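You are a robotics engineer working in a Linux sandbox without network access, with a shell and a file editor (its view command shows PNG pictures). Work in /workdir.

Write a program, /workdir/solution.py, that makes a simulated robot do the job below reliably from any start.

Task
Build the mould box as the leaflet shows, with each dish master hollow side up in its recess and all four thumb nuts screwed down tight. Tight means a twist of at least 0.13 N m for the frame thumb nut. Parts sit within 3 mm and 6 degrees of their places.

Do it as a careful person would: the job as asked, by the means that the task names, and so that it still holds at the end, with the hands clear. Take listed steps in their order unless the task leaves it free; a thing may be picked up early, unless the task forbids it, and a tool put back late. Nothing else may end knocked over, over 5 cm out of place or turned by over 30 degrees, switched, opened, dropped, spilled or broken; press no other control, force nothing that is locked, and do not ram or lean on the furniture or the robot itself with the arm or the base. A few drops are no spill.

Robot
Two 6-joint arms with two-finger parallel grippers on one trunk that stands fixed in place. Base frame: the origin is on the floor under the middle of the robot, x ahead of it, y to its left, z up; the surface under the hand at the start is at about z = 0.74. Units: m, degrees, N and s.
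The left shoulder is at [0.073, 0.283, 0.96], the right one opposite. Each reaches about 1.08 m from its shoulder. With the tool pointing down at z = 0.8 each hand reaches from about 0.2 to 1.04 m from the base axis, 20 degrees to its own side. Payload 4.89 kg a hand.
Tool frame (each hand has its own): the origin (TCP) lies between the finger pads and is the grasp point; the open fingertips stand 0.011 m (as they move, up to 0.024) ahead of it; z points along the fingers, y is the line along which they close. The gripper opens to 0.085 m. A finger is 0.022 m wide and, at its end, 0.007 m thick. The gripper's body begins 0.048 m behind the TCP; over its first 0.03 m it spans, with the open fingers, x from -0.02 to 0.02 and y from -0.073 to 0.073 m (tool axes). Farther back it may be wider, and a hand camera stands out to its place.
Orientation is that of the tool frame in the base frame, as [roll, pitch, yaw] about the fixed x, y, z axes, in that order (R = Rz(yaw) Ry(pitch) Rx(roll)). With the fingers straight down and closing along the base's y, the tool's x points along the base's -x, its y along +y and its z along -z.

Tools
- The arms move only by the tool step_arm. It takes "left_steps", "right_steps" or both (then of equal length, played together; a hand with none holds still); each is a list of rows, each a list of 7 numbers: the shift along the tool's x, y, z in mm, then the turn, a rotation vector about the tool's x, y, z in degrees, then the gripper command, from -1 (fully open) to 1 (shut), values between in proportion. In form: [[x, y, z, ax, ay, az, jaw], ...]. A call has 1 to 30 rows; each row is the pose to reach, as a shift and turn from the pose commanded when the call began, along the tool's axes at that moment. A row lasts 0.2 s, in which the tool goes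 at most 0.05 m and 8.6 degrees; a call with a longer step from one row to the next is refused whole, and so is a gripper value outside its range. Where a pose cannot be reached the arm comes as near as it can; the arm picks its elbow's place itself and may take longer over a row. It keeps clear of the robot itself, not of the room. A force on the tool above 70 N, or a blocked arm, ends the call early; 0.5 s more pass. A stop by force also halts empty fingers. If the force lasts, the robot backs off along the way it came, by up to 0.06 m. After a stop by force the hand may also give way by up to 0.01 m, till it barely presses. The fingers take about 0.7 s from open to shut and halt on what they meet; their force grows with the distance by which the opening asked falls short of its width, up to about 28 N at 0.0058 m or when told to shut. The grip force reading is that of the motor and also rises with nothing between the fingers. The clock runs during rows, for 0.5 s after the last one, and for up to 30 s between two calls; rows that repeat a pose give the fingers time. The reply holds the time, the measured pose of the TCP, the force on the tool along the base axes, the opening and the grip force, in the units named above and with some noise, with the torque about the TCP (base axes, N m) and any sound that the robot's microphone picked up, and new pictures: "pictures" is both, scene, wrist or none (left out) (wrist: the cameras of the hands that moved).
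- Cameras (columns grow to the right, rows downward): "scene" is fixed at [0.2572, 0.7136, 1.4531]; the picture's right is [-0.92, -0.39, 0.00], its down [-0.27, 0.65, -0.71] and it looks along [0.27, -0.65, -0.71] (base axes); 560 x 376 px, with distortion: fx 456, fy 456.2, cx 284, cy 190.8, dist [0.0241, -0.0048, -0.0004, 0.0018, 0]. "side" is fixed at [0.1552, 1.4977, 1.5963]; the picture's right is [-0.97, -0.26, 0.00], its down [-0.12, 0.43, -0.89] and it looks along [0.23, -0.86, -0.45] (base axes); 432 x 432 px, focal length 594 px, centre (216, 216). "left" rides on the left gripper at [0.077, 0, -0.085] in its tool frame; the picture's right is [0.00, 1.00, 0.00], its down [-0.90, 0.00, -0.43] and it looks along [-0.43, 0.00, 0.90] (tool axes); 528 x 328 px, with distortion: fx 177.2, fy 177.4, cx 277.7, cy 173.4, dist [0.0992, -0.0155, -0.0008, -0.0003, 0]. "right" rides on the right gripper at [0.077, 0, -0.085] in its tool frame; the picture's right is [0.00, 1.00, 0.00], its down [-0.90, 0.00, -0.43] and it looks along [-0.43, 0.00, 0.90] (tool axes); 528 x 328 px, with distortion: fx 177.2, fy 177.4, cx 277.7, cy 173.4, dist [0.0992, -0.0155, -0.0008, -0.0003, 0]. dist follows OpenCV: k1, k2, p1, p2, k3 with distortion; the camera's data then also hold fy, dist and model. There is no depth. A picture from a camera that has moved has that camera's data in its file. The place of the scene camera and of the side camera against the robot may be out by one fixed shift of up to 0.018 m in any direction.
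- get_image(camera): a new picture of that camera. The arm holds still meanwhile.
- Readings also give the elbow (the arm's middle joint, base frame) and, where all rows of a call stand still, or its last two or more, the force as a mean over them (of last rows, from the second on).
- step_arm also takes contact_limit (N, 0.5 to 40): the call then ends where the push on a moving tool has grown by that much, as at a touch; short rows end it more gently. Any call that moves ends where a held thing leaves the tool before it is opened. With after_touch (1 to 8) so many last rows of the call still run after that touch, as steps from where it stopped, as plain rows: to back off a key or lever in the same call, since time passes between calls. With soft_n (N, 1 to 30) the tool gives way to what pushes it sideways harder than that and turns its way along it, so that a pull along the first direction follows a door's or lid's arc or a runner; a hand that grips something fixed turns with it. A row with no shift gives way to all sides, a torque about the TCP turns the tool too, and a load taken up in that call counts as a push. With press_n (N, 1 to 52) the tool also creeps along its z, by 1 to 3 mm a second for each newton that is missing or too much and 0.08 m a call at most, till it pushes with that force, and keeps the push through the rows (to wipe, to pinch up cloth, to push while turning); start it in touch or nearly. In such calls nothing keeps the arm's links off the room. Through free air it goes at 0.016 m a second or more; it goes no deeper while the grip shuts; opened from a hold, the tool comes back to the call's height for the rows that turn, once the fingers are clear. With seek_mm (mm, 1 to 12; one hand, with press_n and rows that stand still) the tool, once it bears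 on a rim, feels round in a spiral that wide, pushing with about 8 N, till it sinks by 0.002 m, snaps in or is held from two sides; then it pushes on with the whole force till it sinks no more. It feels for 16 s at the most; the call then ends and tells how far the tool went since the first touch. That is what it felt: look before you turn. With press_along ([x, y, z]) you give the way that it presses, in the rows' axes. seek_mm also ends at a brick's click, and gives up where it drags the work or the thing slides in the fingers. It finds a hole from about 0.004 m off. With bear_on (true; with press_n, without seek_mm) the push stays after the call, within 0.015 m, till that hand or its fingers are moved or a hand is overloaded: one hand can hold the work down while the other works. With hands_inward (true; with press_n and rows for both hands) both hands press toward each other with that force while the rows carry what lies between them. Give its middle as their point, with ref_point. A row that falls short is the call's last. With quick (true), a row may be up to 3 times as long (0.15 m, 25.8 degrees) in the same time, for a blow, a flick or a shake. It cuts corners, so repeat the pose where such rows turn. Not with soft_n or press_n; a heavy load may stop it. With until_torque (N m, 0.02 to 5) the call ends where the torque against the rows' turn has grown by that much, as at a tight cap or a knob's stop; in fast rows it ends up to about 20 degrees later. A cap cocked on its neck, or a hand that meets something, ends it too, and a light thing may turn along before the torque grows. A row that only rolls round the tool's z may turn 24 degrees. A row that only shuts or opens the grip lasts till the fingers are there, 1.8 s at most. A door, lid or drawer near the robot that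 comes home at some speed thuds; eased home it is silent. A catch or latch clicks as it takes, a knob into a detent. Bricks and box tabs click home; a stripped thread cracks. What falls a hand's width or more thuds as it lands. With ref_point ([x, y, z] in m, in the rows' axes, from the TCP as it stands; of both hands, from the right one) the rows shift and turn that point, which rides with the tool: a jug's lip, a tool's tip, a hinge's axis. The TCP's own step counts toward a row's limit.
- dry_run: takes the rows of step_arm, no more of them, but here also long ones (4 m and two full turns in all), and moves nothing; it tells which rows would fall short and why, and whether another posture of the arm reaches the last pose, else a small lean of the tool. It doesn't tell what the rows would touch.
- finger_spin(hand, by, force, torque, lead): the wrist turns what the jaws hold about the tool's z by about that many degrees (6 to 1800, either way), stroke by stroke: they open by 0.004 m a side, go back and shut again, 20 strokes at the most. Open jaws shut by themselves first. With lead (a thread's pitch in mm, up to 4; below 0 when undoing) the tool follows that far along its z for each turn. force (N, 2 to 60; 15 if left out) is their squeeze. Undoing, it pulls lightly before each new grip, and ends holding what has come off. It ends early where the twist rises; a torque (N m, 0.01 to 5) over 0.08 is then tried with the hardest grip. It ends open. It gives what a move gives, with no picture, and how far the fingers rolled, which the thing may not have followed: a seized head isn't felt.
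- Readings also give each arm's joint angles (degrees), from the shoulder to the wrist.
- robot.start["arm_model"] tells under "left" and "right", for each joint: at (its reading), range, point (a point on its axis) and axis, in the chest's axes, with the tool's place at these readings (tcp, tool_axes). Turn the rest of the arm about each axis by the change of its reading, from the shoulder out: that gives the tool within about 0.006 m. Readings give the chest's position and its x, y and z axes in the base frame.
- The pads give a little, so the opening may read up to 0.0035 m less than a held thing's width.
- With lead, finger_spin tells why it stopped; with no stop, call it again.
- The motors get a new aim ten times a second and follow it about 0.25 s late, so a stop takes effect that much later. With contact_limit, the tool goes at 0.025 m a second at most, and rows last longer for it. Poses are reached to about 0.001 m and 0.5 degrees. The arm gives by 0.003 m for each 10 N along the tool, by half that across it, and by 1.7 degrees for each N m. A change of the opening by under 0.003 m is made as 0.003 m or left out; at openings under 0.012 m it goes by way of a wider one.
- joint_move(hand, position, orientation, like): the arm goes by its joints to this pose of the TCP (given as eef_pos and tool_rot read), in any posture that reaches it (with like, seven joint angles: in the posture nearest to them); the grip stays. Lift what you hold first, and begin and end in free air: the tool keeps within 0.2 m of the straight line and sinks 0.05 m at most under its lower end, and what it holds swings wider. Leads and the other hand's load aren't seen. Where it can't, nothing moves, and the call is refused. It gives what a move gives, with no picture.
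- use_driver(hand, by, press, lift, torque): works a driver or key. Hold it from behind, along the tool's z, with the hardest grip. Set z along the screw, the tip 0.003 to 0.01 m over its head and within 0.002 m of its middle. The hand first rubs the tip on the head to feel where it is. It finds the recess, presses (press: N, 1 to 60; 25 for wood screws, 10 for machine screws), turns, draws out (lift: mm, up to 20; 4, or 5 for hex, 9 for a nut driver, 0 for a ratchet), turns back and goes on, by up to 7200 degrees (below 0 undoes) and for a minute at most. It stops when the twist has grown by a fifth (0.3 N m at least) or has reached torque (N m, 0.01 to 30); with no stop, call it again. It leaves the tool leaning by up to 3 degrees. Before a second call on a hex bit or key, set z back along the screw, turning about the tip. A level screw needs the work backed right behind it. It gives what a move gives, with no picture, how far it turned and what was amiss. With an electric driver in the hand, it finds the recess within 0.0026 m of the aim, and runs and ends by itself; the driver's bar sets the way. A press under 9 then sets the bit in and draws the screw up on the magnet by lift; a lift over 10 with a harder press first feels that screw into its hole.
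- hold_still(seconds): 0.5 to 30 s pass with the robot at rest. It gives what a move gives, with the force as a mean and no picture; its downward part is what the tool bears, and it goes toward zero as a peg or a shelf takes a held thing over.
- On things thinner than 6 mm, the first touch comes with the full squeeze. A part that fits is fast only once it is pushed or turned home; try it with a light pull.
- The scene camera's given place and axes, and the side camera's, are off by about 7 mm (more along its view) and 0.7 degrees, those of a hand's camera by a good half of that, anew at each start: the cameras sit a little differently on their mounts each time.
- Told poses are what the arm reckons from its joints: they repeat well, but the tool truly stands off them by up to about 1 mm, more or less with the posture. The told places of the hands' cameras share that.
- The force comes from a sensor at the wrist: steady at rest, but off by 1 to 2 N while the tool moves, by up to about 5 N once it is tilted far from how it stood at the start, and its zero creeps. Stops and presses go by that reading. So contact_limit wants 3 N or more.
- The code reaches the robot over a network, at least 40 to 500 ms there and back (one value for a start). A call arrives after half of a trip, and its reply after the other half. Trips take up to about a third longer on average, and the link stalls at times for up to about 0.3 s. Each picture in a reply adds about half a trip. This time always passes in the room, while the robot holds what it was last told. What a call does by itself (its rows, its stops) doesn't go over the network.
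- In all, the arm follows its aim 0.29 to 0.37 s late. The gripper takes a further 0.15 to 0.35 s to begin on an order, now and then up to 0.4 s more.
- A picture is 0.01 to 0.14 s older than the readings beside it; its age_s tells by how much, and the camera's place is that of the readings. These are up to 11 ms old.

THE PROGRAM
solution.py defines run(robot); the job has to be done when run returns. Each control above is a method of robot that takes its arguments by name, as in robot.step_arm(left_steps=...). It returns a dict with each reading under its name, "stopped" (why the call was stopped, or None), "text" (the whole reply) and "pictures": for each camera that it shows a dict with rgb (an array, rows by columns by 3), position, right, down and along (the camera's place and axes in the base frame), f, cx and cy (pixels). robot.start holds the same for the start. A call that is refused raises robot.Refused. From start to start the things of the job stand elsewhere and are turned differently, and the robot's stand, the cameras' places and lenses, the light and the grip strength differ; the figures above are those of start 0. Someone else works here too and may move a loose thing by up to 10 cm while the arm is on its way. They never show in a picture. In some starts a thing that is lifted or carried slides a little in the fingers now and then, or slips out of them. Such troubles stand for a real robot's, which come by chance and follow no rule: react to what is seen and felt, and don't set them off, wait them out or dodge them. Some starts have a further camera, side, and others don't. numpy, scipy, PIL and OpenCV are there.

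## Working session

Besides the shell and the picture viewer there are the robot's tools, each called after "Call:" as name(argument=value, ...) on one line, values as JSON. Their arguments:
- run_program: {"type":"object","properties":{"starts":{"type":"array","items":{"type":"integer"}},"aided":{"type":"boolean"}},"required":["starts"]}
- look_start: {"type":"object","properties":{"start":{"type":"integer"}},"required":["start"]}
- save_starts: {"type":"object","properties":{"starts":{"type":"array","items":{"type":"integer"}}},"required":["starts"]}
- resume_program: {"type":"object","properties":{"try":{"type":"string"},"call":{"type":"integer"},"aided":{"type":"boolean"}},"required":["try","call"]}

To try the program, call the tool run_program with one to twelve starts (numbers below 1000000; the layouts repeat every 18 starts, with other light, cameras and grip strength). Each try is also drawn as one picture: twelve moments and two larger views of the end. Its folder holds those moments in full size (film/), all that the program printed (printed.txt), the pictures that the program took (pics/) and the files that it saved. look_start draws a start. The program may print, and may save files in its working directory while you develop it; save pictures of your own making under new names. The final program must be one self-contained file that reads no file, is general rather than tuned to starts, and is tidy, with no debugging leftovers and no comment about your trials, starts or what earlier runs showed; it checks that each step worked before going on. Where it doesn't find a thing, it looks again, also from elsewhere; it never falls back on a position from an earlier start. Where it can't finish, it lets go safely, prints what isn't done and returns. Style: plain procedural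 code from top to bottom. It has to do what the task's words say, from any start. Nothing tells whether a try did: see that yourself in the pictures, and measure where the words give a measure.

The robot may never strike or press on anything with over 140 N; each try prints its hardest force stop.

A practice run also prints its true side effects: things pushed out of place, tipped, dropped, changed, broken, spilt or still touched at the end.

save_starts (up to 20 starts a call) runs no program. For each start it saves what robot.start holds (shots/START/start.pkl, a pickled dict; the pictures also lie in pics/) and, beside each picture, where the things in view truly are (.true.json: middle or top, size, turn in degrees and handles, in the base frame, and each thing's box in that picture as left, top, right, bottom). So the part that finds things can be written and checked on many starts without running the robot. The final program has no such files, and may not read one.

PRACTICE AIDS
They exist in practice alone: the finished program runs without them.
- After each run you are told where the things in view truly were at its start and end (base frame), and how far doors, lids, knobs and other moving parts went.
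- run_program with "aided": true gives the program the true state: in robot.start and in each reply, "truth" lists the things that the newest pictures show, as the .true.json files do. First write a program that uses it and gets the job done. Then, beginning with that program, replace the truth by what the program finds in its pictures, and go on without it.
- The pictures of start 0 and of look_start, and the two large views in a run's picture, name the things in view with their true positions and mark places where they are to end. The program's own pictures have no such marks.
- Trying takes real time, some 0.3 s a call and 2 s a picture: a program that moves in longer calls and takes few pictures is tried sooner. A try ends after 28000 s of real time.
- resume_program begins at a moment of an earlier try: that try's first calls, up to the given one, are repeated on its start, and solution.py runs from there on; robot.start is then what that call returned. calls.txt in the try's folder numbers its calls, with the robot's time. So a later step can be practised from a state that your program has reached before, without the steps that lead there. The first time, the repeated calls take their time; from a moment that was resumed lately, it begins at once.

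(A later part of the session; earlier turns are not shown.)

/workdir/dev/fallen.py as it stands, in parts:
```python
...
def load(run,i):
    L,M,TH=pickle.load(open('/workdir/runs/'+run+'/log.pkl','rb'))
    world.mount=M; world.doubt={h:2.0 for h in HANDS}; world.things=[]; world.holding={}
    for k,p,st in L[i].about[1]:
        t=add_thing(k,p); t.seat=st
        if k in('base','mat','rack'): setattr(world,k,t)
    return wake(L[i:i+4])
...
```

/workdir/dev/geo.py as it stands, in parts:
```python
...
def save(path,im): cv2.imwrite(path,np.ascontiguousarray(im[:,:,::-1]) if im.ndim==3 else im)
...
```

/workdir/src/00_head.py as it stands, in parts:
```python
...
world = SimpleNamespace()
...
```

```bash
cd /workdir; cat src/90_job.py; cat src/00_head.py
```

```text
# ---------------------------------------------------------------- the job

# The leaflet's steps: the part, how high above its seat it begins to enter, and its seats on the base.
STEPS = (
    ("round dish", 5, [flat(-40, 40, 7)]),
    ("hexagonal dish", 5, [flat(40, 40, 7)]),
    ("square dish", 5, [flat(-40, -40, 7)]),
    ("triangular dish", 5, [flat(46.5, -42, 7)]),
    ("orange divider", 6, [flat(0, 0, 17)]),
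    ("teal divider", 40, [flat(0, 0, 17, 90)]),
    ("post", 68, [flat(STUD * x, STUD * y, 23) for x, y in CORNERS]),
    ("wall", 50, [flat(yaw=yaw) @ flat(0, STUD, 25) for yaw in (0, 90, 180, 270)]),
    ("frame", 14, [flat(0, 0, 54)]),
    ("nut", 6, [flat(STUD * x, STUD * y, 64) for x, y in CORNERS]),
)


def free_seats(kind, seats):
    taken = [thing.seat[:2, 3] for thing in things_of(kind) if thing.seat is not None]
    return [seat for seat in seats if all(np.linalg.norm(seat[:2, 3] - place) > 20 for place in taken)]


def leaning(thing):
    return min(tilt_of(thing.pose @ turn) for turn in same_looking(thing.kind))


def awkwardness(thing):
    """Parts that stand upright, high and near are taken first; those that gave no grasp before, last."""
    snags = sum(np.linalg.norm(place - thing.pose[:3, 3]) < 20 for place in world.snags)
    return thing.pose[0, 3] / 100 + leaning(thing) - thing.pose[2, 3] / 5 + 200 * snags


def fetch_and_fit(kind, entry, seats):
    """Brings one part of this kind a step on: a nut that is on its stud is screwed down, any other part goes to a seat,
    and one that no grasp serves for that is first set upright on a free spot."""
    thing = min(loose_parts(kind), key=awkwardness)
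    for seat in seats:
        if kind == "nut" and np.linalg.norm((world.base.pose @ raised(seat, 3) - thing.pose)[:3, 3]) < 6:
            return screw_down(thing, seat)
    grasps = [grasp for grasp in grasps_of(kind) if grasp.straight or kind != "nut"]
    if plan := leaning(thing) < 30 and pick_up(thing, [(world.base.pose @ seat, 0) for seat in seats], grasps):
        note("plan", plan)
        return (start_thread if kind == "nut" else build_in)(plan, inverse(world.base.pose) @ plan.goal, entry)
    if plan := pick_up(thing, resting_places(kind, thing.pose), grasps_of(kind)):
        note("relay", plan)
        return set_down(plan, plan.goal)
    for hand in sorted(HANDS, key=lambda hand: -SIDE[hand] * thing.pose[1, 3]):
        if plan := kind in PANELS and pick_up(thing, [(meeting_place(hand), 0)], grasps_across(kind), [hand]):
            note("relay", plan)
            return hand_over(plan)
    world.snags.append(thing.pose[:3, 3])
    lose(thing)
    raise Trouble(f"the {kind} cannot be gripped where it lies")


def tidy_up():
    """After a mishap: frees the hands, and looks for what has fallen or moved."""
    while world.holding:
        put_aside(next(iter(world.holding.values())))
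    if world.base_lost:
        find_base_again()
    if world.lost_at is not None:
        place, world.lost_at = world.lost_at, None
        look_about(place)


def build(kind, entry, seats):
    """Does one step of the leaflet."""
    for _ in range(4 * len(seats) + 8):
        if not free_seats(kind, seats):
            return
        try:
            tidy_up()
            if not (loose_parts(kind) or search(kind)):
                break
            fetch_and_fit(kind, entry, free_seats(kind, seats))
        except MISHAPS as trouble:
            note("trouble", trouble)
            print(f"Trying again: {trouble}.")
    if free_seats(kind, seats):
        raise Trouble(f"the {kind} could not be built in")


def wake(robot):
    world.robot, world.now = robot, dict(robot.start)
    world.aim = {hand: tool(hand) for hand in HANDS}
    world.opening = dict.fromkeys(HANDS, OPEN)
    world.told_mount = {hand: told_mount(hand, robot.start["pictures"][hand]) for hand in HANDS}
    world.things, world.parked, world.holding = [], set(), {}
    world.mishaps, world.snags, world.lost_at, world.base_lost = [], [], None, False


def leave():
    """Sets down whatever is still held, and takes both hands away."""
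    for plan in list(world.holding.values()):
        with suppress(*MISHAPS):
            put_aside(plan)
    for hand in HANDS:
        with suppress(*MISHAPS):
            park(hand)


def run(robot):
    wake(robot)
    try:
        take_stock()
        for step in STEPS:
            build(*step)
        for nut in things_of("nut"):
            spin_down(nut.seat, 0)
        print("The mould box is built.")
    except MISHAPS as trouble:
        undone = [kind for kind, _, seats in STEPS if free_seats(kind, seats)] + ["tightening the nuts"]
        print(f"Stopped: {trouble}. Not done: {', '.join(undone)}.")
    leave()
"""Builds the mould box as its leaflet shows: dishes, dividers, corner posts, walls, top frame, thumb nuts."""
import heapq
from contextlib import suppress
from functools import cache
from itertools import permutations, product
from types import SimpleNamespace

import cv2
import numpy as np
from scipy import ndimage
from scipy.spatial import ConvexHull, cKDTree
from scipy.spatial.transform import Rotation

HANDS = ("left", "right")
UP = np.array([0.0, 0.0, 1.0])
TOOL_DOWN = np.diag([-1.0, 1.0, -1.0])
OPEN = 85.0
TABLE = 740.0
MAT = TABLE + 9
BASE_TOP = MAT + 22
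ABOVE_ALL = BASE_TOP + 88
NEAREST = 340.0
BERTH = 160.0
LEVEL = (8, 8, 0.3, 0.05, 0.05, 2)

world = SimpleNamespace()


class Trouble(Exception):
    """A step has not worked."""


MISHAPS = (Trouble, ValueError, cv2.error)
```

```bash
cd /workdir; cat runs/028_start20/printed.txt | tail -30; awk '$1>=1000' runs/028_start20/notes.txt | grep -v ABOUT | grep -v STEP | cut -c1-170 | head -120
```

```text
Trying again: the nut has slipped out of the fingers.
Trying again: the nut has slipped out of the fingers.
Trying again: the nut does not take its thread.
Trying again: the nut does not take its thread.
Trying again: the nut has slipped out of the fingers.
Trying again: the nut does not get tight.
Trying again: the nut does not get tight.
Trying again: the nut does not get tight.
Traceback (most recent call last):
  File "solution.py", line 1812, in run
    try: _run(robot)
         ~~~~^^^^^^^
  File "solution.py", line 1750, in run
    build(*step)
    ~~~~~^^^^^^^
  File "solution.py", line 1716, in build
    if not (loose_parts(kind) or search(kind)):
                                 ~~~~~~^^^^^^
  File "solution.py", line 1817, in search
    if world.searches > 2: raise RuntimeError("too many searches")
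                           ^^^^^^^^^^^^^^^^^^^^^^^^^^^^^^^^^^^^^^^
RuntimeError: too many searches
 1003 #614   hold 143 [ 0.1 -0.1 -0. ]
 1003 #614     base [ 0.8 -0.6  0.2  0.  -0.   0.2] 0.71
 1006 #616   hold 144 [ 0.1 -0.  -0. ]
 1006 #616     base [ 0.7 -0.4  0.2  0.  -0.   0.2] 0.70
 1010 #618   touch 6.57 [-0.2  0.4  0.2] w 21.6
 1016 #621   pull 6.50 6.27 [-0.3  0.3 -6.4] w 21.6
 1026 #627     base [ 0.5 -0.3  0.2  0.  -0.   0.1] 0.73
 1177 #654   spun 1909.00 [-0.3 -0.2 -0.7] [ 0.   0.3 -0.3] w 33.6
 1188 #661     base [ 0.6  0.1  0.7  0.1 -0.3  0.4] 0.74
 1188 #661   seated 0.69 0.72 [-0.2 -0.3  1.1 -0.2 -0.2  0. ] [-0.2  0.1 -0.1] w 85.3
 1188 #661   placed [ 0.1  0.5  0.   0.   0.  -0. ] 0.69 [-0.2  0.1 -0.1] w 85.3
 1198 #667   refit nut view 149 [528.5 364.  755. ] tilt 0 moved [ 0.3 -1.  -0.1] 0.80
 1206 #673   gripped 150 [-0.5 -0.  -0. ] seeming [-0.1  0.  -2.4] 0.77
 1208 #674 plan nut left cost 13 open 38 width 22.1 grip 28 heading -37 lean 0 -> heading 12 [546.5  27.7 834.2]
 1212 #676   hold 151 [-0.1 -0.  -0. ]
 1212 #676     base [ 0.7 -0.3  0.2 -0.   0.  -0.2] 0.74
 1215 #678   hold 152 [-0.  0. -0.]
 1215 #678     base [ 0.9 -0.6  0.2 -0.   0.  -0.4] 0.72
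 1219 #680   touch 6.23 [-0.9  0.6  0. ] w 21.6
 1225 #683   pull 2.60 6.73 [-3.6 -7.  -2.8] w 21.6
 1235 #689     base [ 0.6  0.5  0.2  0.  -0.   0.1] 0.76
 1385 #716   spun 1882.00 [ 0.1 -0.3 -0.4] [-0.8 -0.1  0. ] w 32.3
 1395 #723     base [-0.2  1.   0.9  0.3  0.2  0.2] 0.76
 1395 #723   seated 0.66 0.68 [ 0.  -0.3  0.6 -0.1 -0.4 -0. ] [-0.6 -0.1  0.3] w 84.8
 1395 #723   placed [-0.3  0.1  0.   0.   0.  -0.1] 0.66 [-0.6 -0.1  0.3] w 84.8
 1407 #729   refit nut view 157 [594.5 266.3 755. ] tilt 0 moved [-0.2  0.2 -0.1] 0.83
 1415 #735   gripped 158 [-0.9 -0.1 -0. ] seeming [-0.2  0.2 -1.3] 0.84
 1417 #736 plan nut left cost 11 open 38 width 22.1 grip 28 heading -5 lean 0 -> heading -3 [ 582.4 -138.1  834.5]
 1419 #737    stop: stopped in row 5 (left hand): the held thing left the tool; the commanded pose is now the measured one
 1419 #737 TROUBLE the nut has slipped out of the fingers 
 1441 #751   refit nut view 164 [587.7 303.7 755. ] tilt 0 moved [ 0.2 -0.2  0. ] 0.79
 1449 #757   gripped 165 [-0.2  0.   0. ] seeming [-0.2  0.3  2.7] 0.55
 1451 #758 plan nut left cost 12 open 38 width 22.1 grip 28 heading 13 lean 0 -> heading -3 [ 582.4 -138.1  834.5]
 1456 #760   hold 166 [ 0.  -0.1 -0. ]
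 1456 #760     base [-0.1  0.9  0.3  0.   0.   0.1] 0.67
 1459 #762   hold 167 [ 0.  -0.1 -0. ]
 1459 #762     base [-0.2  1.   0.3  0.   0.   0.2] 0.65
 1463 #764   touch 5.11 [-1.4 -0.9  0.5] w 22.1
 1469 #767   pull 0.60 6.91 [-0.1 -0.4 -0.7] w 22.1
 1473 #770   hold 168 [-0.  -0.1 -0. ]
 1473 #770     base [-0.1  1.   0.3  0.   0.   0.1] 0.68
 1476 #772   hold 169 [-0.  -0.1 -0. ]
 1476 #772     base [0.2 1.5 0.4 0.  0.  0.2] 0.64
 1480 #774   touch 5.41 [-0.3 -0.4  0.3] w 22.1
 1486 #777   pull 0.70 7.21 [-0.4  0.2 -1. ] w 22.1
 1491 #780   slid [ 0.1 -0.1 -0.9 -0.  -4.3 -0. ] 0.14 [-0.4  0.2 -0.2] w 22.1
 1491 #780   hold 170 [ 0.  -0.1 -0. ]
 1491 #780     base [-0.1  1.   0.3  0.   0.   0.1] 0.67
 1494 #782   hold 171 [-0. -0. -0.]
 1494 #782     base [-0.   1.1  0.3  0.   0.   0.2] 0.63
 1498 #784   touch 7.06 [-0.9  0.4 -0.3] w 22.1
 1503 #787   pull 0.50 8.96 [-0.4 -0.1 -0.7] w 22.1
 1508 #790   hold 172 [ 0.  0. -0.]
 1508 #790     base [0.1 1.  0.2 0.  0.  0. ] 0.69
 1511 #792   hold 173 [ 0.  0. -0.]
 1511 #792     base [-0.2  1.2  0.3  0.   0.   0.3] 0.61
 1515 #794   touch 7.46 [-0.1 -0.3  1.1] w 22.1
 1520 #797   pull 0.60 8.96 [-0.2 -0.2 -0.5] w 22.1
 1525 #800   hold 174 [-0. -0. -0.]
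 1525 #800     base [0.  1.3 0.2 0.  0.  0.1] 0.69
 1528 #802   hold 175 [-0.1 -0.  -0. ]
 1528 #802     base [0.2 1.3 0.3 0.  0.  0.2] 0.63
 1532 #804   touch 5.54 [-0.8 -1.  -0.3] w 22.1
 1538 #807   pull 1.40 7.34 [ 0.  -0.4 -1.1] w 22.1
 1542 #810   hold 176 [-0. -0. -0.]
 1542 #810     base [-0.1  1.2  0.2  0.   0.   0. ] 0.68
 1545 #812   hold 177 [-0.1 -0.1 -0. ]
 1545 #812     base [0.1 1.  0.3 0.  0.  0.1] 0.62
 1549 #814   touch 7.55 [0.1 0.3 0.5] w 22.1
 1555 #817   pull 0.50 9.05 [ 0.2  0.4 -0.7] w 22.1
 1559 #820   hold 178 [-0.1 -0.  -0. ]
 1559 #820     base [-0.2  1.1  0.2  0.   0.  -0. ] 0.68
 1562 #822   hold 179 [-0.1 -0.  -0. ]
 1562 #822     base [-0.1  1.2  0.3  0.   0.   0.2] 0.63
 1566 #824   touch 6.47 [-0.1 -1.3  0.5] w 22.1
 1572 #827   pull 0.50 8.17 [-0.1  0.  -0.6] w 22.1
 1573 #828 TROUBLE the nut does not take its thread 
 1580 #832   hold 180 [-0.1  0.   0. ]
 1594 #840   refit nut view 182 [434.4 -34.  755. ] tilt 0 moved [ 0.3  0.  -0.2] 0.81
 1606 #846   refit nut view 184 [434.4 -34.  755. ] tilt 0 moved [-0.1 -0.  -0.1] 0.77
 1615 #852   gripped 185 [ 0.1 -0.1 -0. ] seeming [ 0.3 -0.3  4.3] 0.61
 1616 #853 plan nut left cost 11 open 38 width 21.6 grip 28 heading -4 lean 0 -> heading -3 [ 582.4 -138.1  834.5]
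 1620 #855   hold 186 [0.2 0.  0. ]
 1620 #855     base [-0.1  0.9  0.3  0.   0.   0. ] 0.68
 1623 #857   hold 187 [ 0.1 -0.   0. ]
 1623 #857     base [0.3 1.4 0.3 0.  0.  0.2] 0.62
 1627 #859   touch 5.81 [-0.3 -0.2  0.2] w 21.6
 1632 #862   pull 0.70 7.41 [ 0.2  0.2 -0.5] w 21.6
 1637 #865   hold 188 [-0.1 -0.  -0. ]
 1637 #865     base [0.1 1.  0.3 0.  0.  0.1] 0.70
 1640 #867   hold 189 [-0.2 -0.  -0. ]
 1640 #867     base [-0.1  0.7  0.4  0.   0.   0. ] 0.67
 1644 #869   touch 5.77 [-0.7 -0.8  0.8] w 21.6
 1650 #872   pull 0.50 7.87 [-0.7 -0.6 -0.3] w 21.6
 1654 #875   hold 190 [-0.1 -0.  -0. ]
 1654 #875     base [-0.2  1.3  0.3  0.   0.   0.1] 0.68
 1657 #877   hold 191 [-0.1 -0.1 -0. ]
 1657 #877     base [0.3 1.6 0.3 0.  0.  0.4] 0.60
 1661 #879   touch 6.73 [-0.6  0.3  0.6] w 21.6
 1667 #882   pull 0.00 8.23 [-0.7  0.1 -0.3] w 21.6
 1671 #885   hold 192 [-0.1 -0.  -0. ]
 1671 #885     base [-0.2  1.4  0.3  0.   0.   0.1] 0.68
 1675 #887   hold 193 [-0.1 -0.  -0. ]
 1675 #887     base [-0.1  1.1  0.3  0.   0.   0.2] 0.66
 1679 #889   touch 6.79 [-0.5 -0.7  1. ] w 21.6
 1684 #892   pull -0.20 8.39 [-0.2 -0.1  0.1] w 21.6
 1689 #895   hold 194 [-0.2 -0.  -0. ]
 1689 #895     base [-0.6  1.1  0.3  0.   0.   0.2] 0.68
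 1692 #897   hold 195 [-0.2 -0.  -0. ]
 1692 #897     base [-0.4  0.6  0.3  0.   0.  -0. ] 0.69
 1697 #899   touch 0.93 [-0.4  0.2  1.1] w 21.6
 1702 #902   pull 1.00 1.43 [ 3.  -2.7 -0.9] w 21.6
 1707 #905   hold 196 [-0.  0.  0.]
 1707 #905     base [-0.   1.3  0.3  0.   0.   0.2] 0.66
 1710 #907   hold 197 [ 0. -0. -0.]
 1710 #907     base [-0.3  0.9  0.3  0.   0.   0. ] 0.67
 1714 #909   touch 5.69 [-1.5 -0.3  1.1] w 21.6
 1719 #912   pull 0.20 7.89 [-0.6  0.1  0. ] w 21.6
 1724 #915   hold 198 [-0.  0.  0.]
 1724 #915     base [-0.   1.2  0.3  0.   0.   0.1] 0.69
```

```bash
cd /workdir; cat src/30_motion.py src/80_handle.py
```

```text
# ---------------------------------------------------------------- moving the arms

def command(control, **arguments):
    try:
        reply = getattr(world.robot, control)(**arguments)
    except world.robot.Refused as refusal:
        raise Trouble(f"the robot refuses: {refusal}") from refusal
    world.now.update(reply)
    return reply


def tool(hand):
    axes = Rotation.from_euler("xyz", world.now[hand + "_tool_rot"], degrees=True).as_matrix()
    return make_pose(1000 * np.array(world.now[hand + "_eef_pos"]), axes)


def opening_of(hand):
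    return 1000 * world.now[hand + "_gripper_width"]


def force_on(hand):
    return np.array(world.now[hand + "_ft_force"])


def pointing_down(place, heading=0, lean=0):
    """A tool pose; at heading 0 the camera is on the robot's side, and a lean below 0 turns its view toward the robot."""
    return make_pose(place, spin((0, 0, heading)) @ spin((0, -lean, 0)) @ TOOL_DOWN)


def heading_of(pose):
    return yaw_of(pose[:3, :3] @ TOOL_DOWN)


def lean_of(pose):
    return 180 - tilt_of(pose)


def backed(pose, distance):
    return shifted(pose, -distance * pose[:3, 2])


def rows_along(start, stops, pace, turn_pace):
    """Poses from start through the stops, a row apart. The wrist never turns through its back side."""
    poses = []
    for stop in stops:
        turn = heading_of(stop) - heading_of(start)
        swing = difference(stop, make_pose(start[:3, 3], spin((0, 0, turn)) @ start[:3, :3]))
        count = max(1, int(np.ceil(max(np.linalg.norm(swing[:3]) / pace, (abs(turn) + np.linalg.norm(swing[3:])) / turn_pace))))
        for part in np.arange(1, count + 1) / count:
            axes = spin((0, 0, turn * (part - 1))) @ spin(swing[3:] * part) @ spin((0, 0, turn)) @ start[:3, :3]
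            poses.append(make_pose(start[:3, 3] + swing[:3] * part, axes))
        start = stop
    return poses


def as_rows(hand, poses):
    back, jaw = inverse(world.aim[hand]), 1 - 2 * world.opening[hand] / OPEN
    return [[float(value) for value in np.r_[(back @ pose)[:3, 3], spin_of(back @ pose), jaw]] for pose in poses]


def move(hand, *stops, pace=45, turn_pace=8.2, opening=None, rest=0, **options):
    """Takes the tool through the stops. Tells whether it went all the way."""
    if opening is not None:
        world.opening[hand] = float(np.clip(opening, 0, OPEN))
    poses = rows_along(world.aim[hand], stops or [world.aim[hand]], pace, turn_pace)
    poses += poses[-1:] * rest
    while poses:
        batch, poses = poses[:24], poses[24:]
        reply = command("step_arm", **{hand + "_steps": as_rows(hand, batch)}, **options)
        miss = difference(tool(hand), batch[-1])
        short = reply["stopped"] or np.linalg.norm(miss[:3]) > 6
        world.aim[hand] = tool(hand) if short else nudged(batch[-1], 0.2 * miss * (np.linalg.norm(force_on(hand)) < 3))
        if hand in world.holding and opening_of(hand) < world.holding[hand].grasp.width - 4:
            world.lost_at = tool(hand)[:3, 3]
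            raise Trouble(f"the {world.holding.pop(hand).kind} has slipped out of the fingers")
        if short:
            return False
    return True


def round_the_box(start, goal):
    """Shifts from the goal that lead round the near side of the open box, so that a load is not carried over it."""
    offsets = np.array([start[:2], goal[:2]]) - world.base.pose[:2, 3]
    distances, bearings = np.linalg.norm(offsets, axis=1), np.arctan2(offsets[:, 1], -offsets[:, 0])
    if min(*distances, np.linalg.norm(start[:2] - goal[:2])) < 70 or abs(bearings).min() > 2.1:
        return []
    if abs(bearings[1]) > 2.7:
        bearings[1] = np.copysign(bearings[1], bearings[0])
    way = 1 if bearings[1] > bearings[0] else -1
    first, last = (bearings + way * np.arccos(np.minimum(BERTH / distances, 1)) * (1, -1)).clip(-2.1, 2.1)
    return [BERTH * np.array([-np.cos(angle), np.sin(angle)]) - offsets[1] for angle in np.arange(last, first, -0.6 * way)[::-1]]


def overhead(start, goal, load=()):
    """The stops on a way up, across above everything on the table, and down to the goal. Load: corners in the tool frame."""
    corners = np.vstack([*gripper_pieces(20), *gripper_pieces(OPEN), *load])
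    hang = max(pose[2, 3] - carry(pose, corners)[:, 2].min() for pose in (start, goal))
    level = max(ABOVE_ALL + hang, min(start[2, 3], goal[2, 3]))
    up, down = ([raised(pose, level - pose[2, 3])] * 2 * int(pose[2, 3] < level - 1) for pose in (start, goal))
    detour = [shift for body in load for shift in round_the_box(*(carry(pose, body).mean(0) for pose in (start, goal)))]
    return up + [shifted(goal, (*shift, level - goal[2, 3])) for shift in detour] + down + [goal]


def travel(hand, goal):
    load = [carry(plan.held, plan.shape.corners) for holder, plan in world.holding.items() if holder == hand]
    return move(hand, *overhead(world.aim[hand], goal, load), pace=35 if load else 45, rest=1)


def felt_by(hand):
    """The force and the torque (N mm) on the tool at rest."""
    command("hold_still", seconds=0.5)
    return np.r_[force_on(hand), 1000 * np.array(world.now[hand + "_torque"])]


def steer(hand, *goals, **options):
    """A short, fine move: it makes up for what the tool stands off its aim now."""
    offset = difference(world.aim[hand], tool(hand))
    return move(hand, *(nudged(goal, offset) for goal in goals), **options)


def in_reach(hand, stops):
    rows = as_rows(hand, rows_along(world.aim[hand], stops, 400, 60))
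    return "fall short" not in world.robot.dry_run(**{hand + "_steps": rows[:30]})["text"]


# ---------------------------------------------------------------- picking up and setting down

FIRM, LOOSE = (1.5, 0.4, 0.05, 0.05, 0.05, 0.2), (3, 0.4, 3, 0.2, 6, 0.3)


def refit(thing, views):
    """Measures a loose thing anew. Tells whether it is still there."""
    shape, others = thing.shape, screens_at(thing.pose[:3, 3], thing)
    if thing.kind in SMALL_PARTS:
        pose, mark = find_coloured(views, shape, thing.pose[:3, 3], others)
    else:
        guesses = [thing.pose @ flat(x, y) for x in (0, -4, 4, -8, 8) for y in (0, -3, 3)]
        fits = [fit(views, shape, guess, (3, 3, 0.03, 0.02, 0.02, 1), (4, 3, 2, 1.5), others) for guess in guesses]
        pose, mark = max(fits, key=lambda pair: sum(agreement(view, shape, pair[0], others) for view in views))
    note("refit", thing, pose, mark)
    if mark < 0.4 or np.linalg.norm(pose[:3, 3] - thing.pose[:3, 3]) > 30 or (thing.kind in SMALL_PARTS and not stands_free(shape, pose, others)):
        return False
    thing.pose = min((pose @ turn for turn in same_looking(thing.kind)), key=lambda way: np.linalg.norm(difference(way, thing.pose)[3:]))
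    return True


def standoff(pose):
    """The pose backed off till the fingertips are above anything that may stand on the table."""
    return backed(pose, max(40, (MAT + 85 - pose[2, 3]) / -pose[2, 2]))


def side_view(hand, thing, pose):
    """A second view of a thing, from well beside the one that the given tool pose has."""
    first_eye, middle = (pose @ world.mount[hand])[:3, 3], thing.pose[:3, 3]
    stations, costs = [], []
    for heading in range(-90, 91, 30):
        station = pointing_down((max(middle[0], NEAREST), middle[1], ABOVE_ALL + 25), heading)
        eye = (station @ world.mount[hand])[:3, 3]
        screened = hidden(carry(thing.pose, thing.shape.corners), eye, screens_at(middle, thing)).mean()
        stations.append(station)
        costs.append(strain(hand, station) + crowding(room_for(station, OPEN) - 10) + 60 * screened
                     - min(np.linalg.norm((eye - first_eye)[:2]), 120) / 3)
    return view_from(hand, stations[np.argmin(costs)])


def pick_up(thing, goals, grasps, hands=HANDS):
    """Takes a part so that it can go to one of the goals. Gives the plan, or None if there is no way."""
    plan = plan_move(thing, goals, grasps, hands)
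    if plan is None:
        return None
    hand = plan.hand
    world.opening[hand] = OPEN
    views = [side_view(hand, thing, standoff(thing.pose @ plan.grasp.pose))]
    for _ in range(3):
        over = standoff(thing.pose @ plan.grasp.pose)
        views.append(view_from(hand, over))
        shown = [view for view in views if shows(view, thing.pose[:3, 3], screens_at(thing.pose[:3, 3], thing))] or views
        if not refit(thing, shown[:1] + shown[1:][-1:]):
            lose(thing)
            raise Trouble(f"the {thing.kind} is not where it was")
        notice(views, thing)
        plan = plan_move(thing, goals, grasps, [hand])
        if plan is None:
            return None
        if np.linalg.norm(difference(standoff(thing.pose @ plan.grasp.pose), over)) < 35:
            break
    grip = thing.pose @ plan.grasp.pose
    move(hand, standoff(grip), pace=12, opening=plan.opening, rest=3)
    if not steer(hand, backed(grip, 25), grip, pace=5, contact_limit=6):
        move(hand, standoff(grip), pace=15)
        world.mishaps.append(grip)
        raise Trouble(f"the fingers met something on the way to the {thing.kind}")
    plan.kind, plan.shape, plan.source = thing.kind, thing.shape, thing.pose
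    close_on(plan, thing.pose)
    forget(thing)
    move(hand, raised(world.aim[hand], 20), pace=7)
    return plan


def view_in_hand(hand):
    """The hand's view, and the same in the tool's own frame."""
    view = look(hand)
    return view, SimpleNamespace(**{**vars(view), "tool": np.eye(4)})


def close_on(plan, pose):
    """Grips the part that has this pose, and notes how it looks in the fingers."""
    hand, centred = plan.hand, inverse(plan.grasp.pose)
    move(hand, opening=0)
    if abs(opening_of(hand) - plan.grasp.width + 0.5) > 3:
        note("missed", plan)
        world.mishaps.append(world.aim[hand])
        let_go(hand, plan.opening)
        raise Trouble(f"the grip missed the {plan.kind}")
    guess = nudged(centred, difference(inverse(tool(hand)) @ pose, centred) * (1, 0, 1, 0, 1, 0))
    inside = view_in_hand(hand)[1]
    plan.held = plan.gripped = fit([inside], plan.shape, guess, FIRM, (3, 2, 1.5))[0]
    plan.seeming = fit([inside], plan.shape, plan.held, LOOSE, (2, 1.5))[0]
    note("gripped", plan, guess, agreement(inside, plan.shape, plan.held))
    world.holding[hand] = plan


def let_go(hand, opening):
    world.holding.pop(hand, None)
    move(hand, opening=opening)
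    move(hand, backed(world.aim[hand], 30), pace=8)
    move(hand, standoff(world.aim[hand]), pace=20, rest=1)


def measure_hold(plan):
    """Finds how the part sits in the fingers: as it was gripped, unless it now looks otherwise. Gives the view.
    A panel is seen edge-on, so only touch can tell that it has slid."""
    view, inside = view_in_hand(plan.hand)
    if plan.kind not in PANELS:
        slides = [make_pose((x, 0, z), spin((0, turn, 0))) @ plan.seeming for x in (0, -4, 4) for z in (0, 5, 10) for turn in (0, -7, 7)]
        fits = [fit([inside], plan.shape, guess, LOOSE, (4, 3, 2, 1.5))[0] for guess in slides]
        seeming = max(fits, key=lambda pose: agreement(inside, plan.shape, pose))
        change, gain = difference(seeming, plan.seeming), agreement(inside, plan.shape, seeming) - agreement(inside, plan.shape, plan.seeming)
        if gain > 0.12 and np.linalg.norm(change[[0, 2, 4]]) > 2:
            note("slid", plan, change, gain)
            plan.gripped, plan.seeming = nudged(plan.gripped, change), seeming
    plan.held = fit([inside], plan.shape, plan.gripped, FIRM, (2, 1.5))[0]
    note("hold", plan)
    return view


def set_down(plan, goal):
    """Lowers a part at the goal till it touches, lets it go, and sees how it has come to rest."""
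    hand = plan.hand
    travel(hand, raised(goal @ inverse(plan.held), 30))
    measure_hold(plan)
    steer(hand, raised(goal @ inverse(plan.held), 15), raised(goal @ inverse(plan.held), -80), pace=4, contact_limit=3)
    thing = add_thing(plan.kind, raised(tool(hand) @ plan.held, goal[2, 3] - (tool(hand) @ plan.held)[2, 3]))
    let_go(hand, plan.grasp.width + 14)
    move(hand, opening=OPEN)
    if not refit(thing, [look(hand), side_view(hand, thing, world.aim[hand])]):
        lose(thing)


def put_aside(plan):
    """Sets the held part down on a free spot, or else where it came from."""
    hand, back = plan.hand, inverse(plan.held)
    goals = [(goal @ turn, cost) for goal, cost in resting_places(plan.kind, tool(hand) @ plan.held) for turn in same_looking(plan.kind)]
    goals.sort(key=lambda pair: pair[1] + strain(hand, pair[0] @ back))
    fitting = (goal for goal, _ in goals[:40] if strain(hand, goal @ back) < np.inf and room_for(goal @ back, plan.grasp.width + 14) > 1
               and in_reach(hand, overhead(world.aim[hand], goal @ back)))
    set_down(plan, next(fitting, plan.source))


def meeting_place(giver):
    """Where a panel changes hands: its face toward the one hand, its top toward the other."""
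    return make_pose((480, 0, TABLE + 210), spin((45 * SIDE[giver], 0, 0)))


def hand_over(plan):
    """The other hand takes a panel that is held across its width by its faces, and stands it up."""
    giver, taker = plan.hand, other_than(plan.hand)
    travel(giver, plan.goal @ inverse(plan.held))
    panel = tool(giver) @ plan.held
    pinches = [turn @ backed(pointing_down((x, 0, 15)), fingertip(6) - 8) for turn in same_looking(plan.kind) for x in range(-60, 61, 5)]
    pinch = min((pinch for pinch in pinches if abs(pinch[0, 3] - plan.grasp.pose[0, 3]) > 54),
                key=lambda pinch: strain(taker, panel @ pinch) + abs(pinch[0, 3]))
    taken = SimpleNamespace(**{**vars(plan), "hand": taker, "opening": 40, "grasp": SimpleNamespace(pose=pinch, width=6)})
    world.parked.discard(taker)
    move(taker, backed(panel @ pinch, 60), opening=taken.opening, rest=1)
    if not steer(taker, panel @ pinch, pace=5, contact_limit=5):
        let_go(taker, taken.opening)
        use(giver)
        raise Trouble(f"the other hand does not get to the {plan.kind}")
    close_on(taken, panel)
    let_go(giver, OPEN - 10)
    use(taker)
    put_aside(taken)
```

```bash
cd /workdir; awk '$1>=1724' runs/028_start20/notes.txt | grep -v ABOUT | grep -v STEP | grep -v " hold \| base " | cut -c1-170 | head -70; ls runs/028_start20 runs/028_start20/film
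```

```text
 1732 #919   touch 4.73 [-0.7  0.  -0.2] w 21.6
 1737 #922   pull -0.10 6.93 [-0.7 -0.4  0. ] w 21.6
 1738 #923 TROUBLE the nut does not take its thread 
 1759 #935   refit nut view 202 [434.3 -32.9 755. ] tilt 0 moved [-0.1  0.2 -0.2] 0.82
 1767 #941   refit nut view 204 [434.1 -33.1 755. ] tilt 0 moved [-0.2 -0.2 -0. ] 0.82
 1776 #947   gripped 205 [-0.1 -0.  -0. ] seeming [ 0.1 -0.2  3.7] 0.65
 1778 #948 plan nut left cost 11 open 38 width 22.1 grip 28 heading -0 lean 0 -> heading -3 [ 582.4 -138.1  834.5]
 1779 #949    stop: stopped in row 4 (left hand): the held thing left the tool; the commanded pose is now the measured one
 1779 #949 TROUBLE the nut has slipped out of the fingers 
 1803 #964   refit nut view 211 [432. -27. 755.] tilt 0 moved [ 0.3  0.2 -0. ] 0.84
 1812 #970   gripped 212 [-0.   0.1  0. ] seeming [-0.   0.   3.5] 0.70
 1814 #971 plan nut right cost 10 open 38 width 22.1 grip 27 heading 9 lean 0 -> heading -3 [ 748.5 -102.   834.5]
 1826 #977   touch 0.33 [-0.1 -0.2  1.5] w 22.1
 1832 #980   pull 1.00 1.13 [-0.3 -0.2 -1.1] w 22.1
 1843 #987   touch 4.83 [-0.5 -0.2 -0.7] w 22.1
 1848 #990   pull -0.80 6.33 [-0.3 -0.7 -0.6] w 22.1
 1861 #997   touch 0.24 [-1.  -0.1  1.3] w 22.1
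 1866 #1000   pull 0.80 1.54 [-1.2  0.9 -1.4] w 22.1
 1878 #1007   touch 4.54 [-1.3 -1.8  1.1] w 22.1
 1883 #1010   pull 0.80 5.74 [-0.3 -0.1 -1.2] w 22.1
 1895 #1017   touch 1.27 [-0.4  0.5  0.9] w 22.1
 1901 #1020   pull 2.10 1.67 [ 3.   1.7 -2.7] w 22.1
 2186 #1077   spun 3750.00 [-0.  -1.5 -0.4] [-0.3 -0.2 -0.6] w 32.3
 2191 #1080 TROUBLE the nut does not get tight 
 2217 #1095   refit nut view 229 [575.4 379.6 746.1] tilt 0 moved [-0.3 -1.2 -0.1] 0.81
 2226 #1101   gripped 230 [-1.2 -0.1 -0. ] seeming [-0.3  0.3 -2. ] 0.81
 2228 #1102 plan nut left cost 26 open 38 width 22.1 grip 28 heading -82 lean 0 -> heading -3 [ 582.4 -138.1  834.5]
 2241 #1109   touch 6.49 [-0.4 -0.2 -0.1] w 22.1
 2247 #1112   pull 6.50 5.59 [ 0.8 -7.5 -5.8] w 22.1
 2407 #1145   spun 1882.00 [-0.4  0.  -0.6] [ 0.2 -0.2  0.1] w 32.3
 2418 #1152   seated 0.68 0.71 [-0.1 -0.5  1.   0.1 -0.4 -0. ] [-0.5  0.   0.1] w 85.3
 2418 #1152   placed [-0.3 -0.2  0.  -0.   0.  -0.1] 0.68 [-0.5  0.   0.1] w 85.3
 2418 #1152 SEARCH
 2732 #1222   spun 3750.00 [-0.2 -0.4 -0.1] [-0.7 -0.6 -0.9] w 32.8
 2737 #1225 TROUBLE the nut does not get tight 
 2747 #1233 SEARCH
 3062 #1302   spun 3750.00 [ 0.2 -1.1 -0.1] [-0.4 -0.7 -0.5] w 32.8
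 3066 #1305 TROUBLE the nut does not get tight 
 3076 #1313 Traceback (most recent call last):
  File "solution.py", line 1812, in run
    try: _run(robot)
         ~~~~^^^^^^^
  File "solution.py", line 1750, in run
    build(*step)
    ~~~~~^^^^^^^
  File "solution.py", line 1716, in build
    if not (loose_parts(kind) or search(kind)):
                                 ~~~~~~^^^^^^
  File "solution.py", line 1817, in search
    if world.searches > 2: raise RuntimeError("too many searches")
                           ^^^^^^^^^^^^^^^^^^^^^^^^^^^^^^^^^^^^^^^
RuntimeError: too many searches
runs/028_start20:
calls.txt
film
film.png
log.pkl
notes.txt
pics
printed.txt
solution.py
states.pkl

runs/028_start20/film:
00_0s.png
01_56s.png
02_176s.png
03_281s.png
04_433s.png
05_668s.png
06_1016s.png
07_1261s.png
08_1562s.png
09_1927s.png
10_2646s.png
11_3077s.png
```

```bash
cd /workdir; for r in runs/028_start* runs/026_start*; do echo "== $r"; grep -E " touch | pull " $r/notes.txt | awk '{ if ($3=="touch") printf "T%s ", $4; else printf "P%s(z%s) | ", $4, $5 } END {print ""}' | cut -c1-600; done
```

```text
== runs/028_start18
T6.67 P3.90(z6.17) | T6.16 P4.20(z5.86) | T6.43 P5.40(z6.03) | T5.18 P2.80(z5.18) | 
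== runs/028_start19
T7.17 P2.20(z6.87) | T7.30 P0.30(z8.80) | T7.31 P3.00(z7.01) | T7.80 P5.70(z7.60) | 
== runs/028_start20
T6.57 P6.50(z6.27) | T6.23 P2.60(z6.73) | T5.11 P0.60(z6.91) | T5.41 P0.70(z7.21) | T7.06 P0.50(z8.96) | T7.46 P0.60(z8.96) | T5.54 P1.40(z7.34) | T7.55 P0.50(z9.05) | T6.47 P0.50(z8.17) | T5.81 P0.70(z7.41) | T5.77 P0.50(z7.87) | T6.73 P0.00(z8.23) | T6.79 P-0.20(z8.39) | T0.93 P1.00(z1.43) | T5.69 P0.20(z7.89) | T4.73 P-0.10(z6.93) | T0.33 P1.00(z1.13) | T4.83 P-0.80(z6.33) | T0.24 P0.80(z1.54) | T4.54 P0.80(z5.74) | T1.27 P2.10(z1.67) | T6.49 P6.50(z5.59) | 
== runs/028_start23
T6.90 P3.50(z7.40) | T6.20 P4.10(z5.90) | T6.17 P4.90(z5.97) | T-0.03 P1.30(z0.77) | T4.75 P1.00(z6.45) | T3.44 P0.70(z5.54) | T4.08 P0.90(z5.68) | T0.44 P-1.00(z2.44) | T-0.08 P0.20(z1.12) | T0.56 P-0.20(z2.76) | T5.53 P4.20(z5.33) | 
== runs/028_start24
T6.96 P3.50(z6.46) | T6.65 P3.50(z6.25) | T6.99 P6.00(z6.69) | T7.02 P4.90(z6.72) | 
== runs/028_start26
T6.25 P3.30(z6.15) | T5.96 P3.40(z5.76) | T5.41 P5.90(z5.21) | T6.09 P5.00(z5.69) | 
== runs/028_start32
T6.82 P7.40(z6.82) | T7.31 P5.80(z7.21) | T7.05 P3.30(z6.75) | T6.70 P2.40(z6.40) | 
== runs/028_start33
T7.08 P2.50(z6.68) | T6.66 P4.10(z6.36) | T6.46 P2.50(z6.26) | T6.06 P5.60(z5.76) | 
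== runs/028_start34
T5.58 P5.50(z5.38) | T5.68 P3.50(z6.18) | T5.19 P3.40(z4.99) | T5.45 P4.90(z5.15) | 
== runs/028_start35
T6.57 P4.10(z6.37) | T6.33 P3.60(z6.13) | T6.36 P5.20(z6.66) | T6.75 P3.40(z6.15) | 
== runs/026_start21
T6.43 P3.30(z6.13) | T6.29 P3.90(z6.09) | T6.36 P6.00(z6.16) | T6.38 P2.50(z5.98) | 
== runs/026_start25
T5.39 P4.20(z5.09) | T5.66 P5.90(z5.46) | T5.95 P4.10(z5.65) | T5.77 P2.50(z5.47) | 
== runs/026_start28
T6.45 P4.30(z6.25) | T6.92 P5.80(z6.62) | T6.11 P4.00(z6.11) | T6.92 P6.50(z6.42) | 
== runs/026_start29
T7.01 P4.00(z6.81) | T6.62 P4.20(z6.12) | T6.13 P3.50(z5.83) | T5.82 P5.60(z5.62) | 
```

```bash
cd /workdir; grep -n "nut" src/20_shapes.py src/70_plan.py src/55_colour.py src/60_things.py src/65_survey.py | cut -c1-220; cat tmp/w4.py; cat dev/off.py | head -60; grep -E "gripped|plan nut|TROUBLE|relay nut" runs/028_start23/notes.txt | tail -22 | cut -c1-170
```

```text
src/20_shapes.py:48:def nut_shape():
src/20_shapes.py:98:    "nut": nut_shape(),
src/70_plan.py:16:    if kind == "nut":
src/70_plan.py:30:            depth = reach + 4 * abs(np.sin(np.radians(lean))) * (kind != "nut")
src/60_things.py:5:SMALL_PARTS = ("round dish", "hexagonal dish", "square dish", "triangular dish", "post", "nut")
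src/60_things.py:33:    wanted = 4 if kind in ("post", "wall", "nut") else 1
src/60_things.py:40:    return turns + [turn @ OVER for turn in turns if kind in ("post", "nut", "wall", "frame")]
src/60_things.py:101:            if 0.3 < share < (2 if kind == "nut" else 6) and -225 < on_mat[0] < 230 and abs(on_mat[1]) < 560 and distance < 450:
exec(open('dev/off.py').read())
run=sys.argv[1]
V,world.mount,TH=pickle.load(open(run+'/log.pkl','rb')); world.doubt={h:2.0 for h in HANDS}
ims=[np.uint8(V[int(i)].rgb) for i in sys.argv[2:]]
from PIL import Image
ims=[cv2.resize(i,None,fx=1.4,fy=1.4,interpolation=cv2.INTER_CUBIC) for i in ims]
if len(ims)%2: ims.append(0*ims[0])
Image.fromarray(np.vstack([np.hstack(ims[k:k+2]) for k in range(0,len(ims),2)])).save('tmp/a.png')
import glob,sys,pickle,time,os
sys.path.insert(0,'/workdir/dev')
from geo import save,mont
exec(''.join(open(f).read() for f in sorted(glob.glob('/workdir/src/*.py'))))
np.set_printoptions(precision=1,suppress=True,linewidth=220)
STARTS=[1,2,3,5,6,8,9,11,15,16,17]
def dataset(s,cal=True):
    V,M=pickle.load(open(f'/workdir/runs/{"006" if s==17 else "007"}_start{s}/log.pkl','rb'))
    for v in V: v.rgb=np.float32(v.rgb); v.hsv=balanced(v.rgb); v.masks={}
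    world.mount=dict(M); world.doubt={h:8.0 for h in HANDS}
    if cal: world.mount,world.base=pickle.load(open(f'/workdir/tmp/cal_{s}.pkl','rb')); world.doubt={h:2.0 for h in HANDS}
    T={}
    for v in V:
        for t in v.truth: T[t['name'],tuple(np.round(t['centre'],3))]=t
    return V,list(T.values())
def overlay(view,items,scale=3,margin=12,others=(),crop=True):
    im=cv2.resize(np.uint8(view.rgb),None,fx=scale,fy=scale,interpolation=cv2.INTER_CUBIC); al=[]
    for shape,pose in items:
        idx,px,ac,alone=visible_edges(view,shape,pose,others); q=(px+.5)*scale-.5; al.append(q)
        for (u,v),a in zip(q,alone): cv2.circle(im,(int(u*16),int(v*16)),11,(255,255,255) if a else (255,0,255),-1,cv2.LINE_AA,4)
    q=np.vstack(al) if al else []
    if crop and len(q):
        a=np.maximum(q.min(0)-margin*scale,0).astype(int); b=(q.max(0)+margin*scale).astype(int); im=im[a[1]:b[1],a[0]:b[0]]
    return im
NAME={'round dish master':'round dish','hexagonal dish master':'hexagonal dish','square dish master':'square dish','triangular dish master':'triangular dish','grooved corner post':'post','wall panel':'wall','top frame':'frame','orange divider':'orange divider','teal divider':'teal divider','mould box base':'base'}
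def wake(V):
    for v in V: v.rgb=np.float32(v.rgb); v.hsv=balanced(v.rgb); v.masks={}
    return V
def truth_of(V):
    T={}
    for v in V:
        for t in v.truth or []: T[t['name'],tuple(np.round(t['centre'],3))]=t
    return list(T.values())
def note(*a): pass
def state(run,call=None):
    S=pickle.load(open(run+'/states.pkl','rb'))
    M,TH,parked,aim,op=S[call if call is not None else max(S)]
    world.mount=M; world.things=[]; world.parked=parked; world.mishaps=[]; world.snags=[]; world.holding={}; world.aim=aim; world.opening=op; world.doubt={h:2.0 for h in HANDS}
    for k,p,s in TH:
        t=add_thing(k,p); t.seat=s
        if k in('base','mat','rack'): setattr(world,k,t)
  532 #298   gripped 75 [ 0.2 -0.1 -0. ] seeming [ 0.1 -0.3 -0.7] 0.84
  585 #328   gripped 82 [ 0.5  0.  -0. ] seeming [ 0.1 -0.3 -0.4] 0.71
  640 #358   gripped 89 [ 0.4 -0.1  0. ] seeming [-0.1 -0.1 -0.6] 0.85
  700 #390   gripped 96 [-0.1 -0.2 -0. ] seeming [ 0.1 -0.6 -0.1] 0.87
  764 #429   gripped 103 [ 0.1 -0.  -0. ] seeming [ 0.1 -0.6 -0. ] 0.85
  833 #469   gripped 110 [-0.1 -0.2 -0. ] seeming [ 0.1 -0.4  0.1] 0.89
  897 #509   gripped 117 [ 0.2 -0.3 -0. ] seeming [ 0.  -0.3  0. ] 0.82
  965 #551   gripped 124 [-0.2  0.3 -0. ] seeming [ 0.1  0.2 -0.3] 0.76
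 1018 #582   gripped 131 [-0.7 -0.1 -0. ] seeming [-0.1  0.  -1.3] 0.85
 1020 #583 plan nut left cost 11 open 38 width 21.7 grip 31 heading 6 lean 0 -> heading 5 [568.4 -22.4 834. ]
 1242 #645   gripped 139 [-0.4  0.  -0. ] seeming [ 0.  -0.1 -1.7] 0.80
 1244 #646 plan nut right cost 16 open 38 width 22.0 grip 31 heading -2 lean 0 -> heading 4 [ 582.3 -191.8  834.4]
 1464 #708   gripped 147 [-0.9 -0.1 -0. ] seeming [-0.  -0.  -1.9] 0.84
 1466 #709 plan nut left cost 26 open 38 width 21.7 grip 30 heading -7 lean 0 -> heading 4 [737.8  -8.7 834.5]
 1709 #781   gripped 157 [-0.2 -0.   0. ] seeming [ 0.  -0.1  2. ] 0.44
 1711 #782 relay nut right cost 114 open 38 width 21.3 grip 31 heading -6 lean 41 -> heading -11 [441.7 -94.9 759.7]
 1749 #804   gripped 163 [-0.5 -0.  -0. ] seeming [ 0.1 -0.2  0.8] 0.79
 1751 #805 plan nut right cost 11 open 38 width 22.0 grip 31 heading 3 lean 0 -> heading -11 [ 751.2 -178.5  834.9]
 1883 #875 TROUBLE the nut does not take its thread 
 1889 #877 TROUBLE the nut has slipped out of the fingers 
 1924 #897   gripped 184 [-0.6 -0.  -0. ] seeming [-0.  -0.1 -2.4] 0.82
 1926 #898 plan nut right cost 10 open 38 width 21.7 grip 30 heading -3 lean 0 -> heading 4 [ 751.2 -178.5  834.9]
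```

```bash
cd /workdir; sed -n 1,60p src/20_shapes.py; sed -n 1,45p src/70_plan.py; cat > tmp/w5.py <<'E'
exec(open('dev/off.py').read())
from PIL import Image
ims=[]
for a in sys.argv[1:]:
    run,idx=a.split(':')
    V,world.mount,TH=pickle.load(open('runs/'+run+'/log.pkl','rb'))
    for i in idx.split(','):
        im=np.uint8(V[int(i)].rgb)
        c=im[185:265,228:328]
        c=cv2.resize(c,None,fx=4,fy=4,interpolation=cv2.INTER_CUBIC)
        cv2.putText(c,run[-2:]+':'+i,(5,20),0,0.7,(255,0,0),2)
        ims.append(c)
while len(ims)%4: ims.append(0*ims[0])
Image.fromarray(np.vstack([np.hstack(ims[k:k+4]) for k in range(0,len(ims),4)])).save('tmp/a.png')
E
python3 tmp/w5.py 028_start20:150,158,165,185,205,212,230,166 028_start23:131,157,163,184
```

```text
# ---------------------------------------------------------------- the parts of the kit

def make_shape(edges, solids, corners, sides, colour=None, hollow=False):
    return SimpleNamespace(edges=edges, solids=solids, corners=corners, sides=sides, colour=colour, hollow=hollow)


def dish_shape(sides, inradius, colour):
    outline = polygon(sides, inradius)
    edges = np.vstack([prism_edges(polygon(sides, inradius - 0.15), -12, 12, 1.5), ring(polygon(sides, inradius - 5), 12, UP, UP, 1.5)])
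    return make_shape(edges, [prism_solid(outline, -12, 12)], prism_corners(outline[::1 + sides // 24], -12, 12), sides, colour, True)


def post_shape():
    side = np.array([[12.85, -3.4], [8.1, -3.4], [8.1, 3.4], [12.85, 3.4], [12.85, 12.85]])
    outline = np.vstack([side @ spin((0, 0, turn))[:2, :2].T for turn in (0, 90, 180, 270)])
    bore = polygon(16, 3.3)
    edges = np.vstack([prism_edges(outline, -26.8, 26.8, 1.5), ring(bore, 27, UP, UP, 1.5), ring(bore, -27, -UP, -UP, 1.5)])
    bars = [oblong(8, 8)] + [oblong(4.7, 4.7, 8.15 * x, 8.15 * y) for x, y in CORNERS]
    return make_shape(edges, [prism_solid(bar, -26.8, 26.8) for bar in bars], prism_corners(oblong(13, 13), -27, 27), 4, "blue")


def panel_shape(profile, pieces, colour=None):
    """An upright plate 6 mm thick, along its own x."""
    stand = make_pose(axes=spin((90, 0, 0)))
    edges = moved_edges(stand, prism_edges(np.array(profile, float), -3, 3, 2.0))
    solids = moved_solids(stand, [prism_solid(piece, -3, 3) for piece in pieces])
    return make_shape(edges, solids, carry(stand, prism_corners(np.array(profile, float), -3, 3)), 2, colour)


def divider_shape(tab, notch_on_top, colour):
    feet = [[(x - 10, -17), (x - 10, -23), (x + 10, -23), (x + 10, -17)] for x in (-tab, tab)]
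    lower_notch = [] if notch_on_top else [(-3.7, -17), (-3.7, 3), (3.7, 3), (3.7, -17)]
    upper_notch = [(3.7, 23), (3.7, 3), (-3.7, 3), (-3.7, 23)] if notch_on_top else []
    profile = [(-80, -17)] + feet[0] + lower_notch + feet[1] + [(80, -17), (80, 23)] + upper_notch + [(-80, 23)]
    pieces = [oblong(38.2, 20, x, 3) for x in (-41.8, 41.8)] + [oblong(80, 10, 0, -7 if notch_on_top else 13)]
    return panel_shape(profile, pieces + [oblong(10, 4, x, -19) for x in (-tab, tab)], colour)


def frame_shape():
    holes = [ring(polygon(16, 3.8, STUD * x, STUD * y), 4, UP, UP, 1.5) for x, y in CORNERS]
    edges = np.vstack([prism_edges(oblong(100, 100), -4, 4, 2.0), pit_edges(oblong(76, 76), 4, 8, 2.0)] + holes)
    rails = [oblong(100, 12, 0, 88), oblong(100, 12, 0, -88), oblong(12, 100, 88, 0), oblong(12, 100, -88, 0)]
    return make_shape(edges, [prism_solid(rail, -4, 4) for rail in rails], prism_corners(oblong(100, 100), -4, 4), 4)


def nut_shape():
    """Its edges are rounded, so only its outline and its bore show sharply."""
    outline, bore = polygon(32, 10.6), polygon(16, 3.25)
    rounded = prism_edges(outline, -4.7, 6, 1.5)
    rounded[:, 12] = 1
    corners = np.vstack([prism_corners(1.02 * outline[::2], -5, 5), prism_corners(0.9 * outline[1::4], -6, 6)])
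    return make_shape(np.vstack([rounded, ring(bore, 6.2, UP, UP, 1.5)]), [prism_solid(outline, -4.7, 6)], corners, 32, "brass")


def board_shape(half_x, half_y, thickness):
    """The origin is in the middle of its top."""
    outline = oblong(half_x, half_y)
    return make_shape(prism_edges(outline, -thickness, 0, 4.0), [prism_solid(outline, -thickness, 0)], prism_corners(outline, -thickness, 0), 2)


# ---------------------------------------------------------------- choosing a hand and a grasp

def pinches_of(kind):
    """Where the fingers may close on a part: (spot, heading, width, how far the tips reach past the spot, cost)."""
    sides = SHAPES[kind].sides
    headings = np.arange(0, 360, max(360 / sides, 15)) + 90
    if kind == "triangular dish":
        return [(spin((0, 0, heading)) @ (0, 7, z), heading + turn, 42, 3, abs(z)) for heading in headings for turn in (0, 180) for z in (0, 4, -4)]
    if "dish" in kind:
        width = {4: 40, 6: 44}.get(sides, 46)
        return [((0, 0, z), heading, width, 3, abs(z)) for heading in headings for z in (0, 4, -4)]
    if kind == "post":
        return [((0, 0, z), heading, 26, reach, 8 - reach) for heading in headings for z in (12, -12) for reach in (8, 0)]
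    if kind == "nut":
        return [(spin((0, 0, heading)) @ (x, 0, 0), heading, 22, reach, 3 * (3 - reach) + 2 * abs(x))
                for heading in headings for reach in (3, 1, -1) for x in (0, 4, -4)]
    if kind == "frame":
        return [(spin((0, 0, heading)) @ (x, 88, 0), heading + turn, 24, reach, abs(x) / 5 + 3 * (11 - reach))
                for heading in headings for turn in (0, 180) for x in (0, 30, -30) for reach in (11, 2.5)]
    return [((-side * x, 0, 15), 90 - 90 * side, 6, 8, 60 * (x != 21)) for side in (1, -1) for x in (21, 55, -21, -55)]


@cache
def grasps_of(kind):
    grasps = []
    for spot, heading, width, reach, cost in pinches_of(kind):
        for lean in np.arange(-30, 31, 15) if kind in PANELS else np.arange(-180, 180, 15):
            depth = reach + 4 * abs(np.sin(np.radians(lean))) * (kind != "nut")
            pose = backed(pointing_down(spot, heading, lean), fingertip(width) - depth)
            grasps.append(SimpleNamespace(pose=pose, width=width, cost=cost, straight=lean % 180 == 0))
    return grasps


def grasps_across(kind):
    """The grasps across the width of a panel that lies on its face."""
    grasps, edges = [], SHAPES[kind].edges
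    for x in np.outer((1, -1), {"wall": (0, 25, 50), "orange divider": (22, 50), "teal divider": (0, 35, 62)}[kind]).flat:
        heights = edges[abs(edges[:, 0] - x) < 11, 2]
        width, spot = np.ptp(heights), (x, 0, (heights.min() + heights.max()) / 2)
        for face, heading, reach in product((90, -90), (0, 180), (8, 4, 1.5)):
            pose = make_pose(spot, spin((face, 0, 0))) @ backed(pointing_down((0, 0, 0), heading), fingertip(width) - reach)
            grasps.append(SimpleNamespace(pose=pose, width=width, cost=2 * (8 - reach) + abs(abs(x) - 35) / 5))
    return grasps
```

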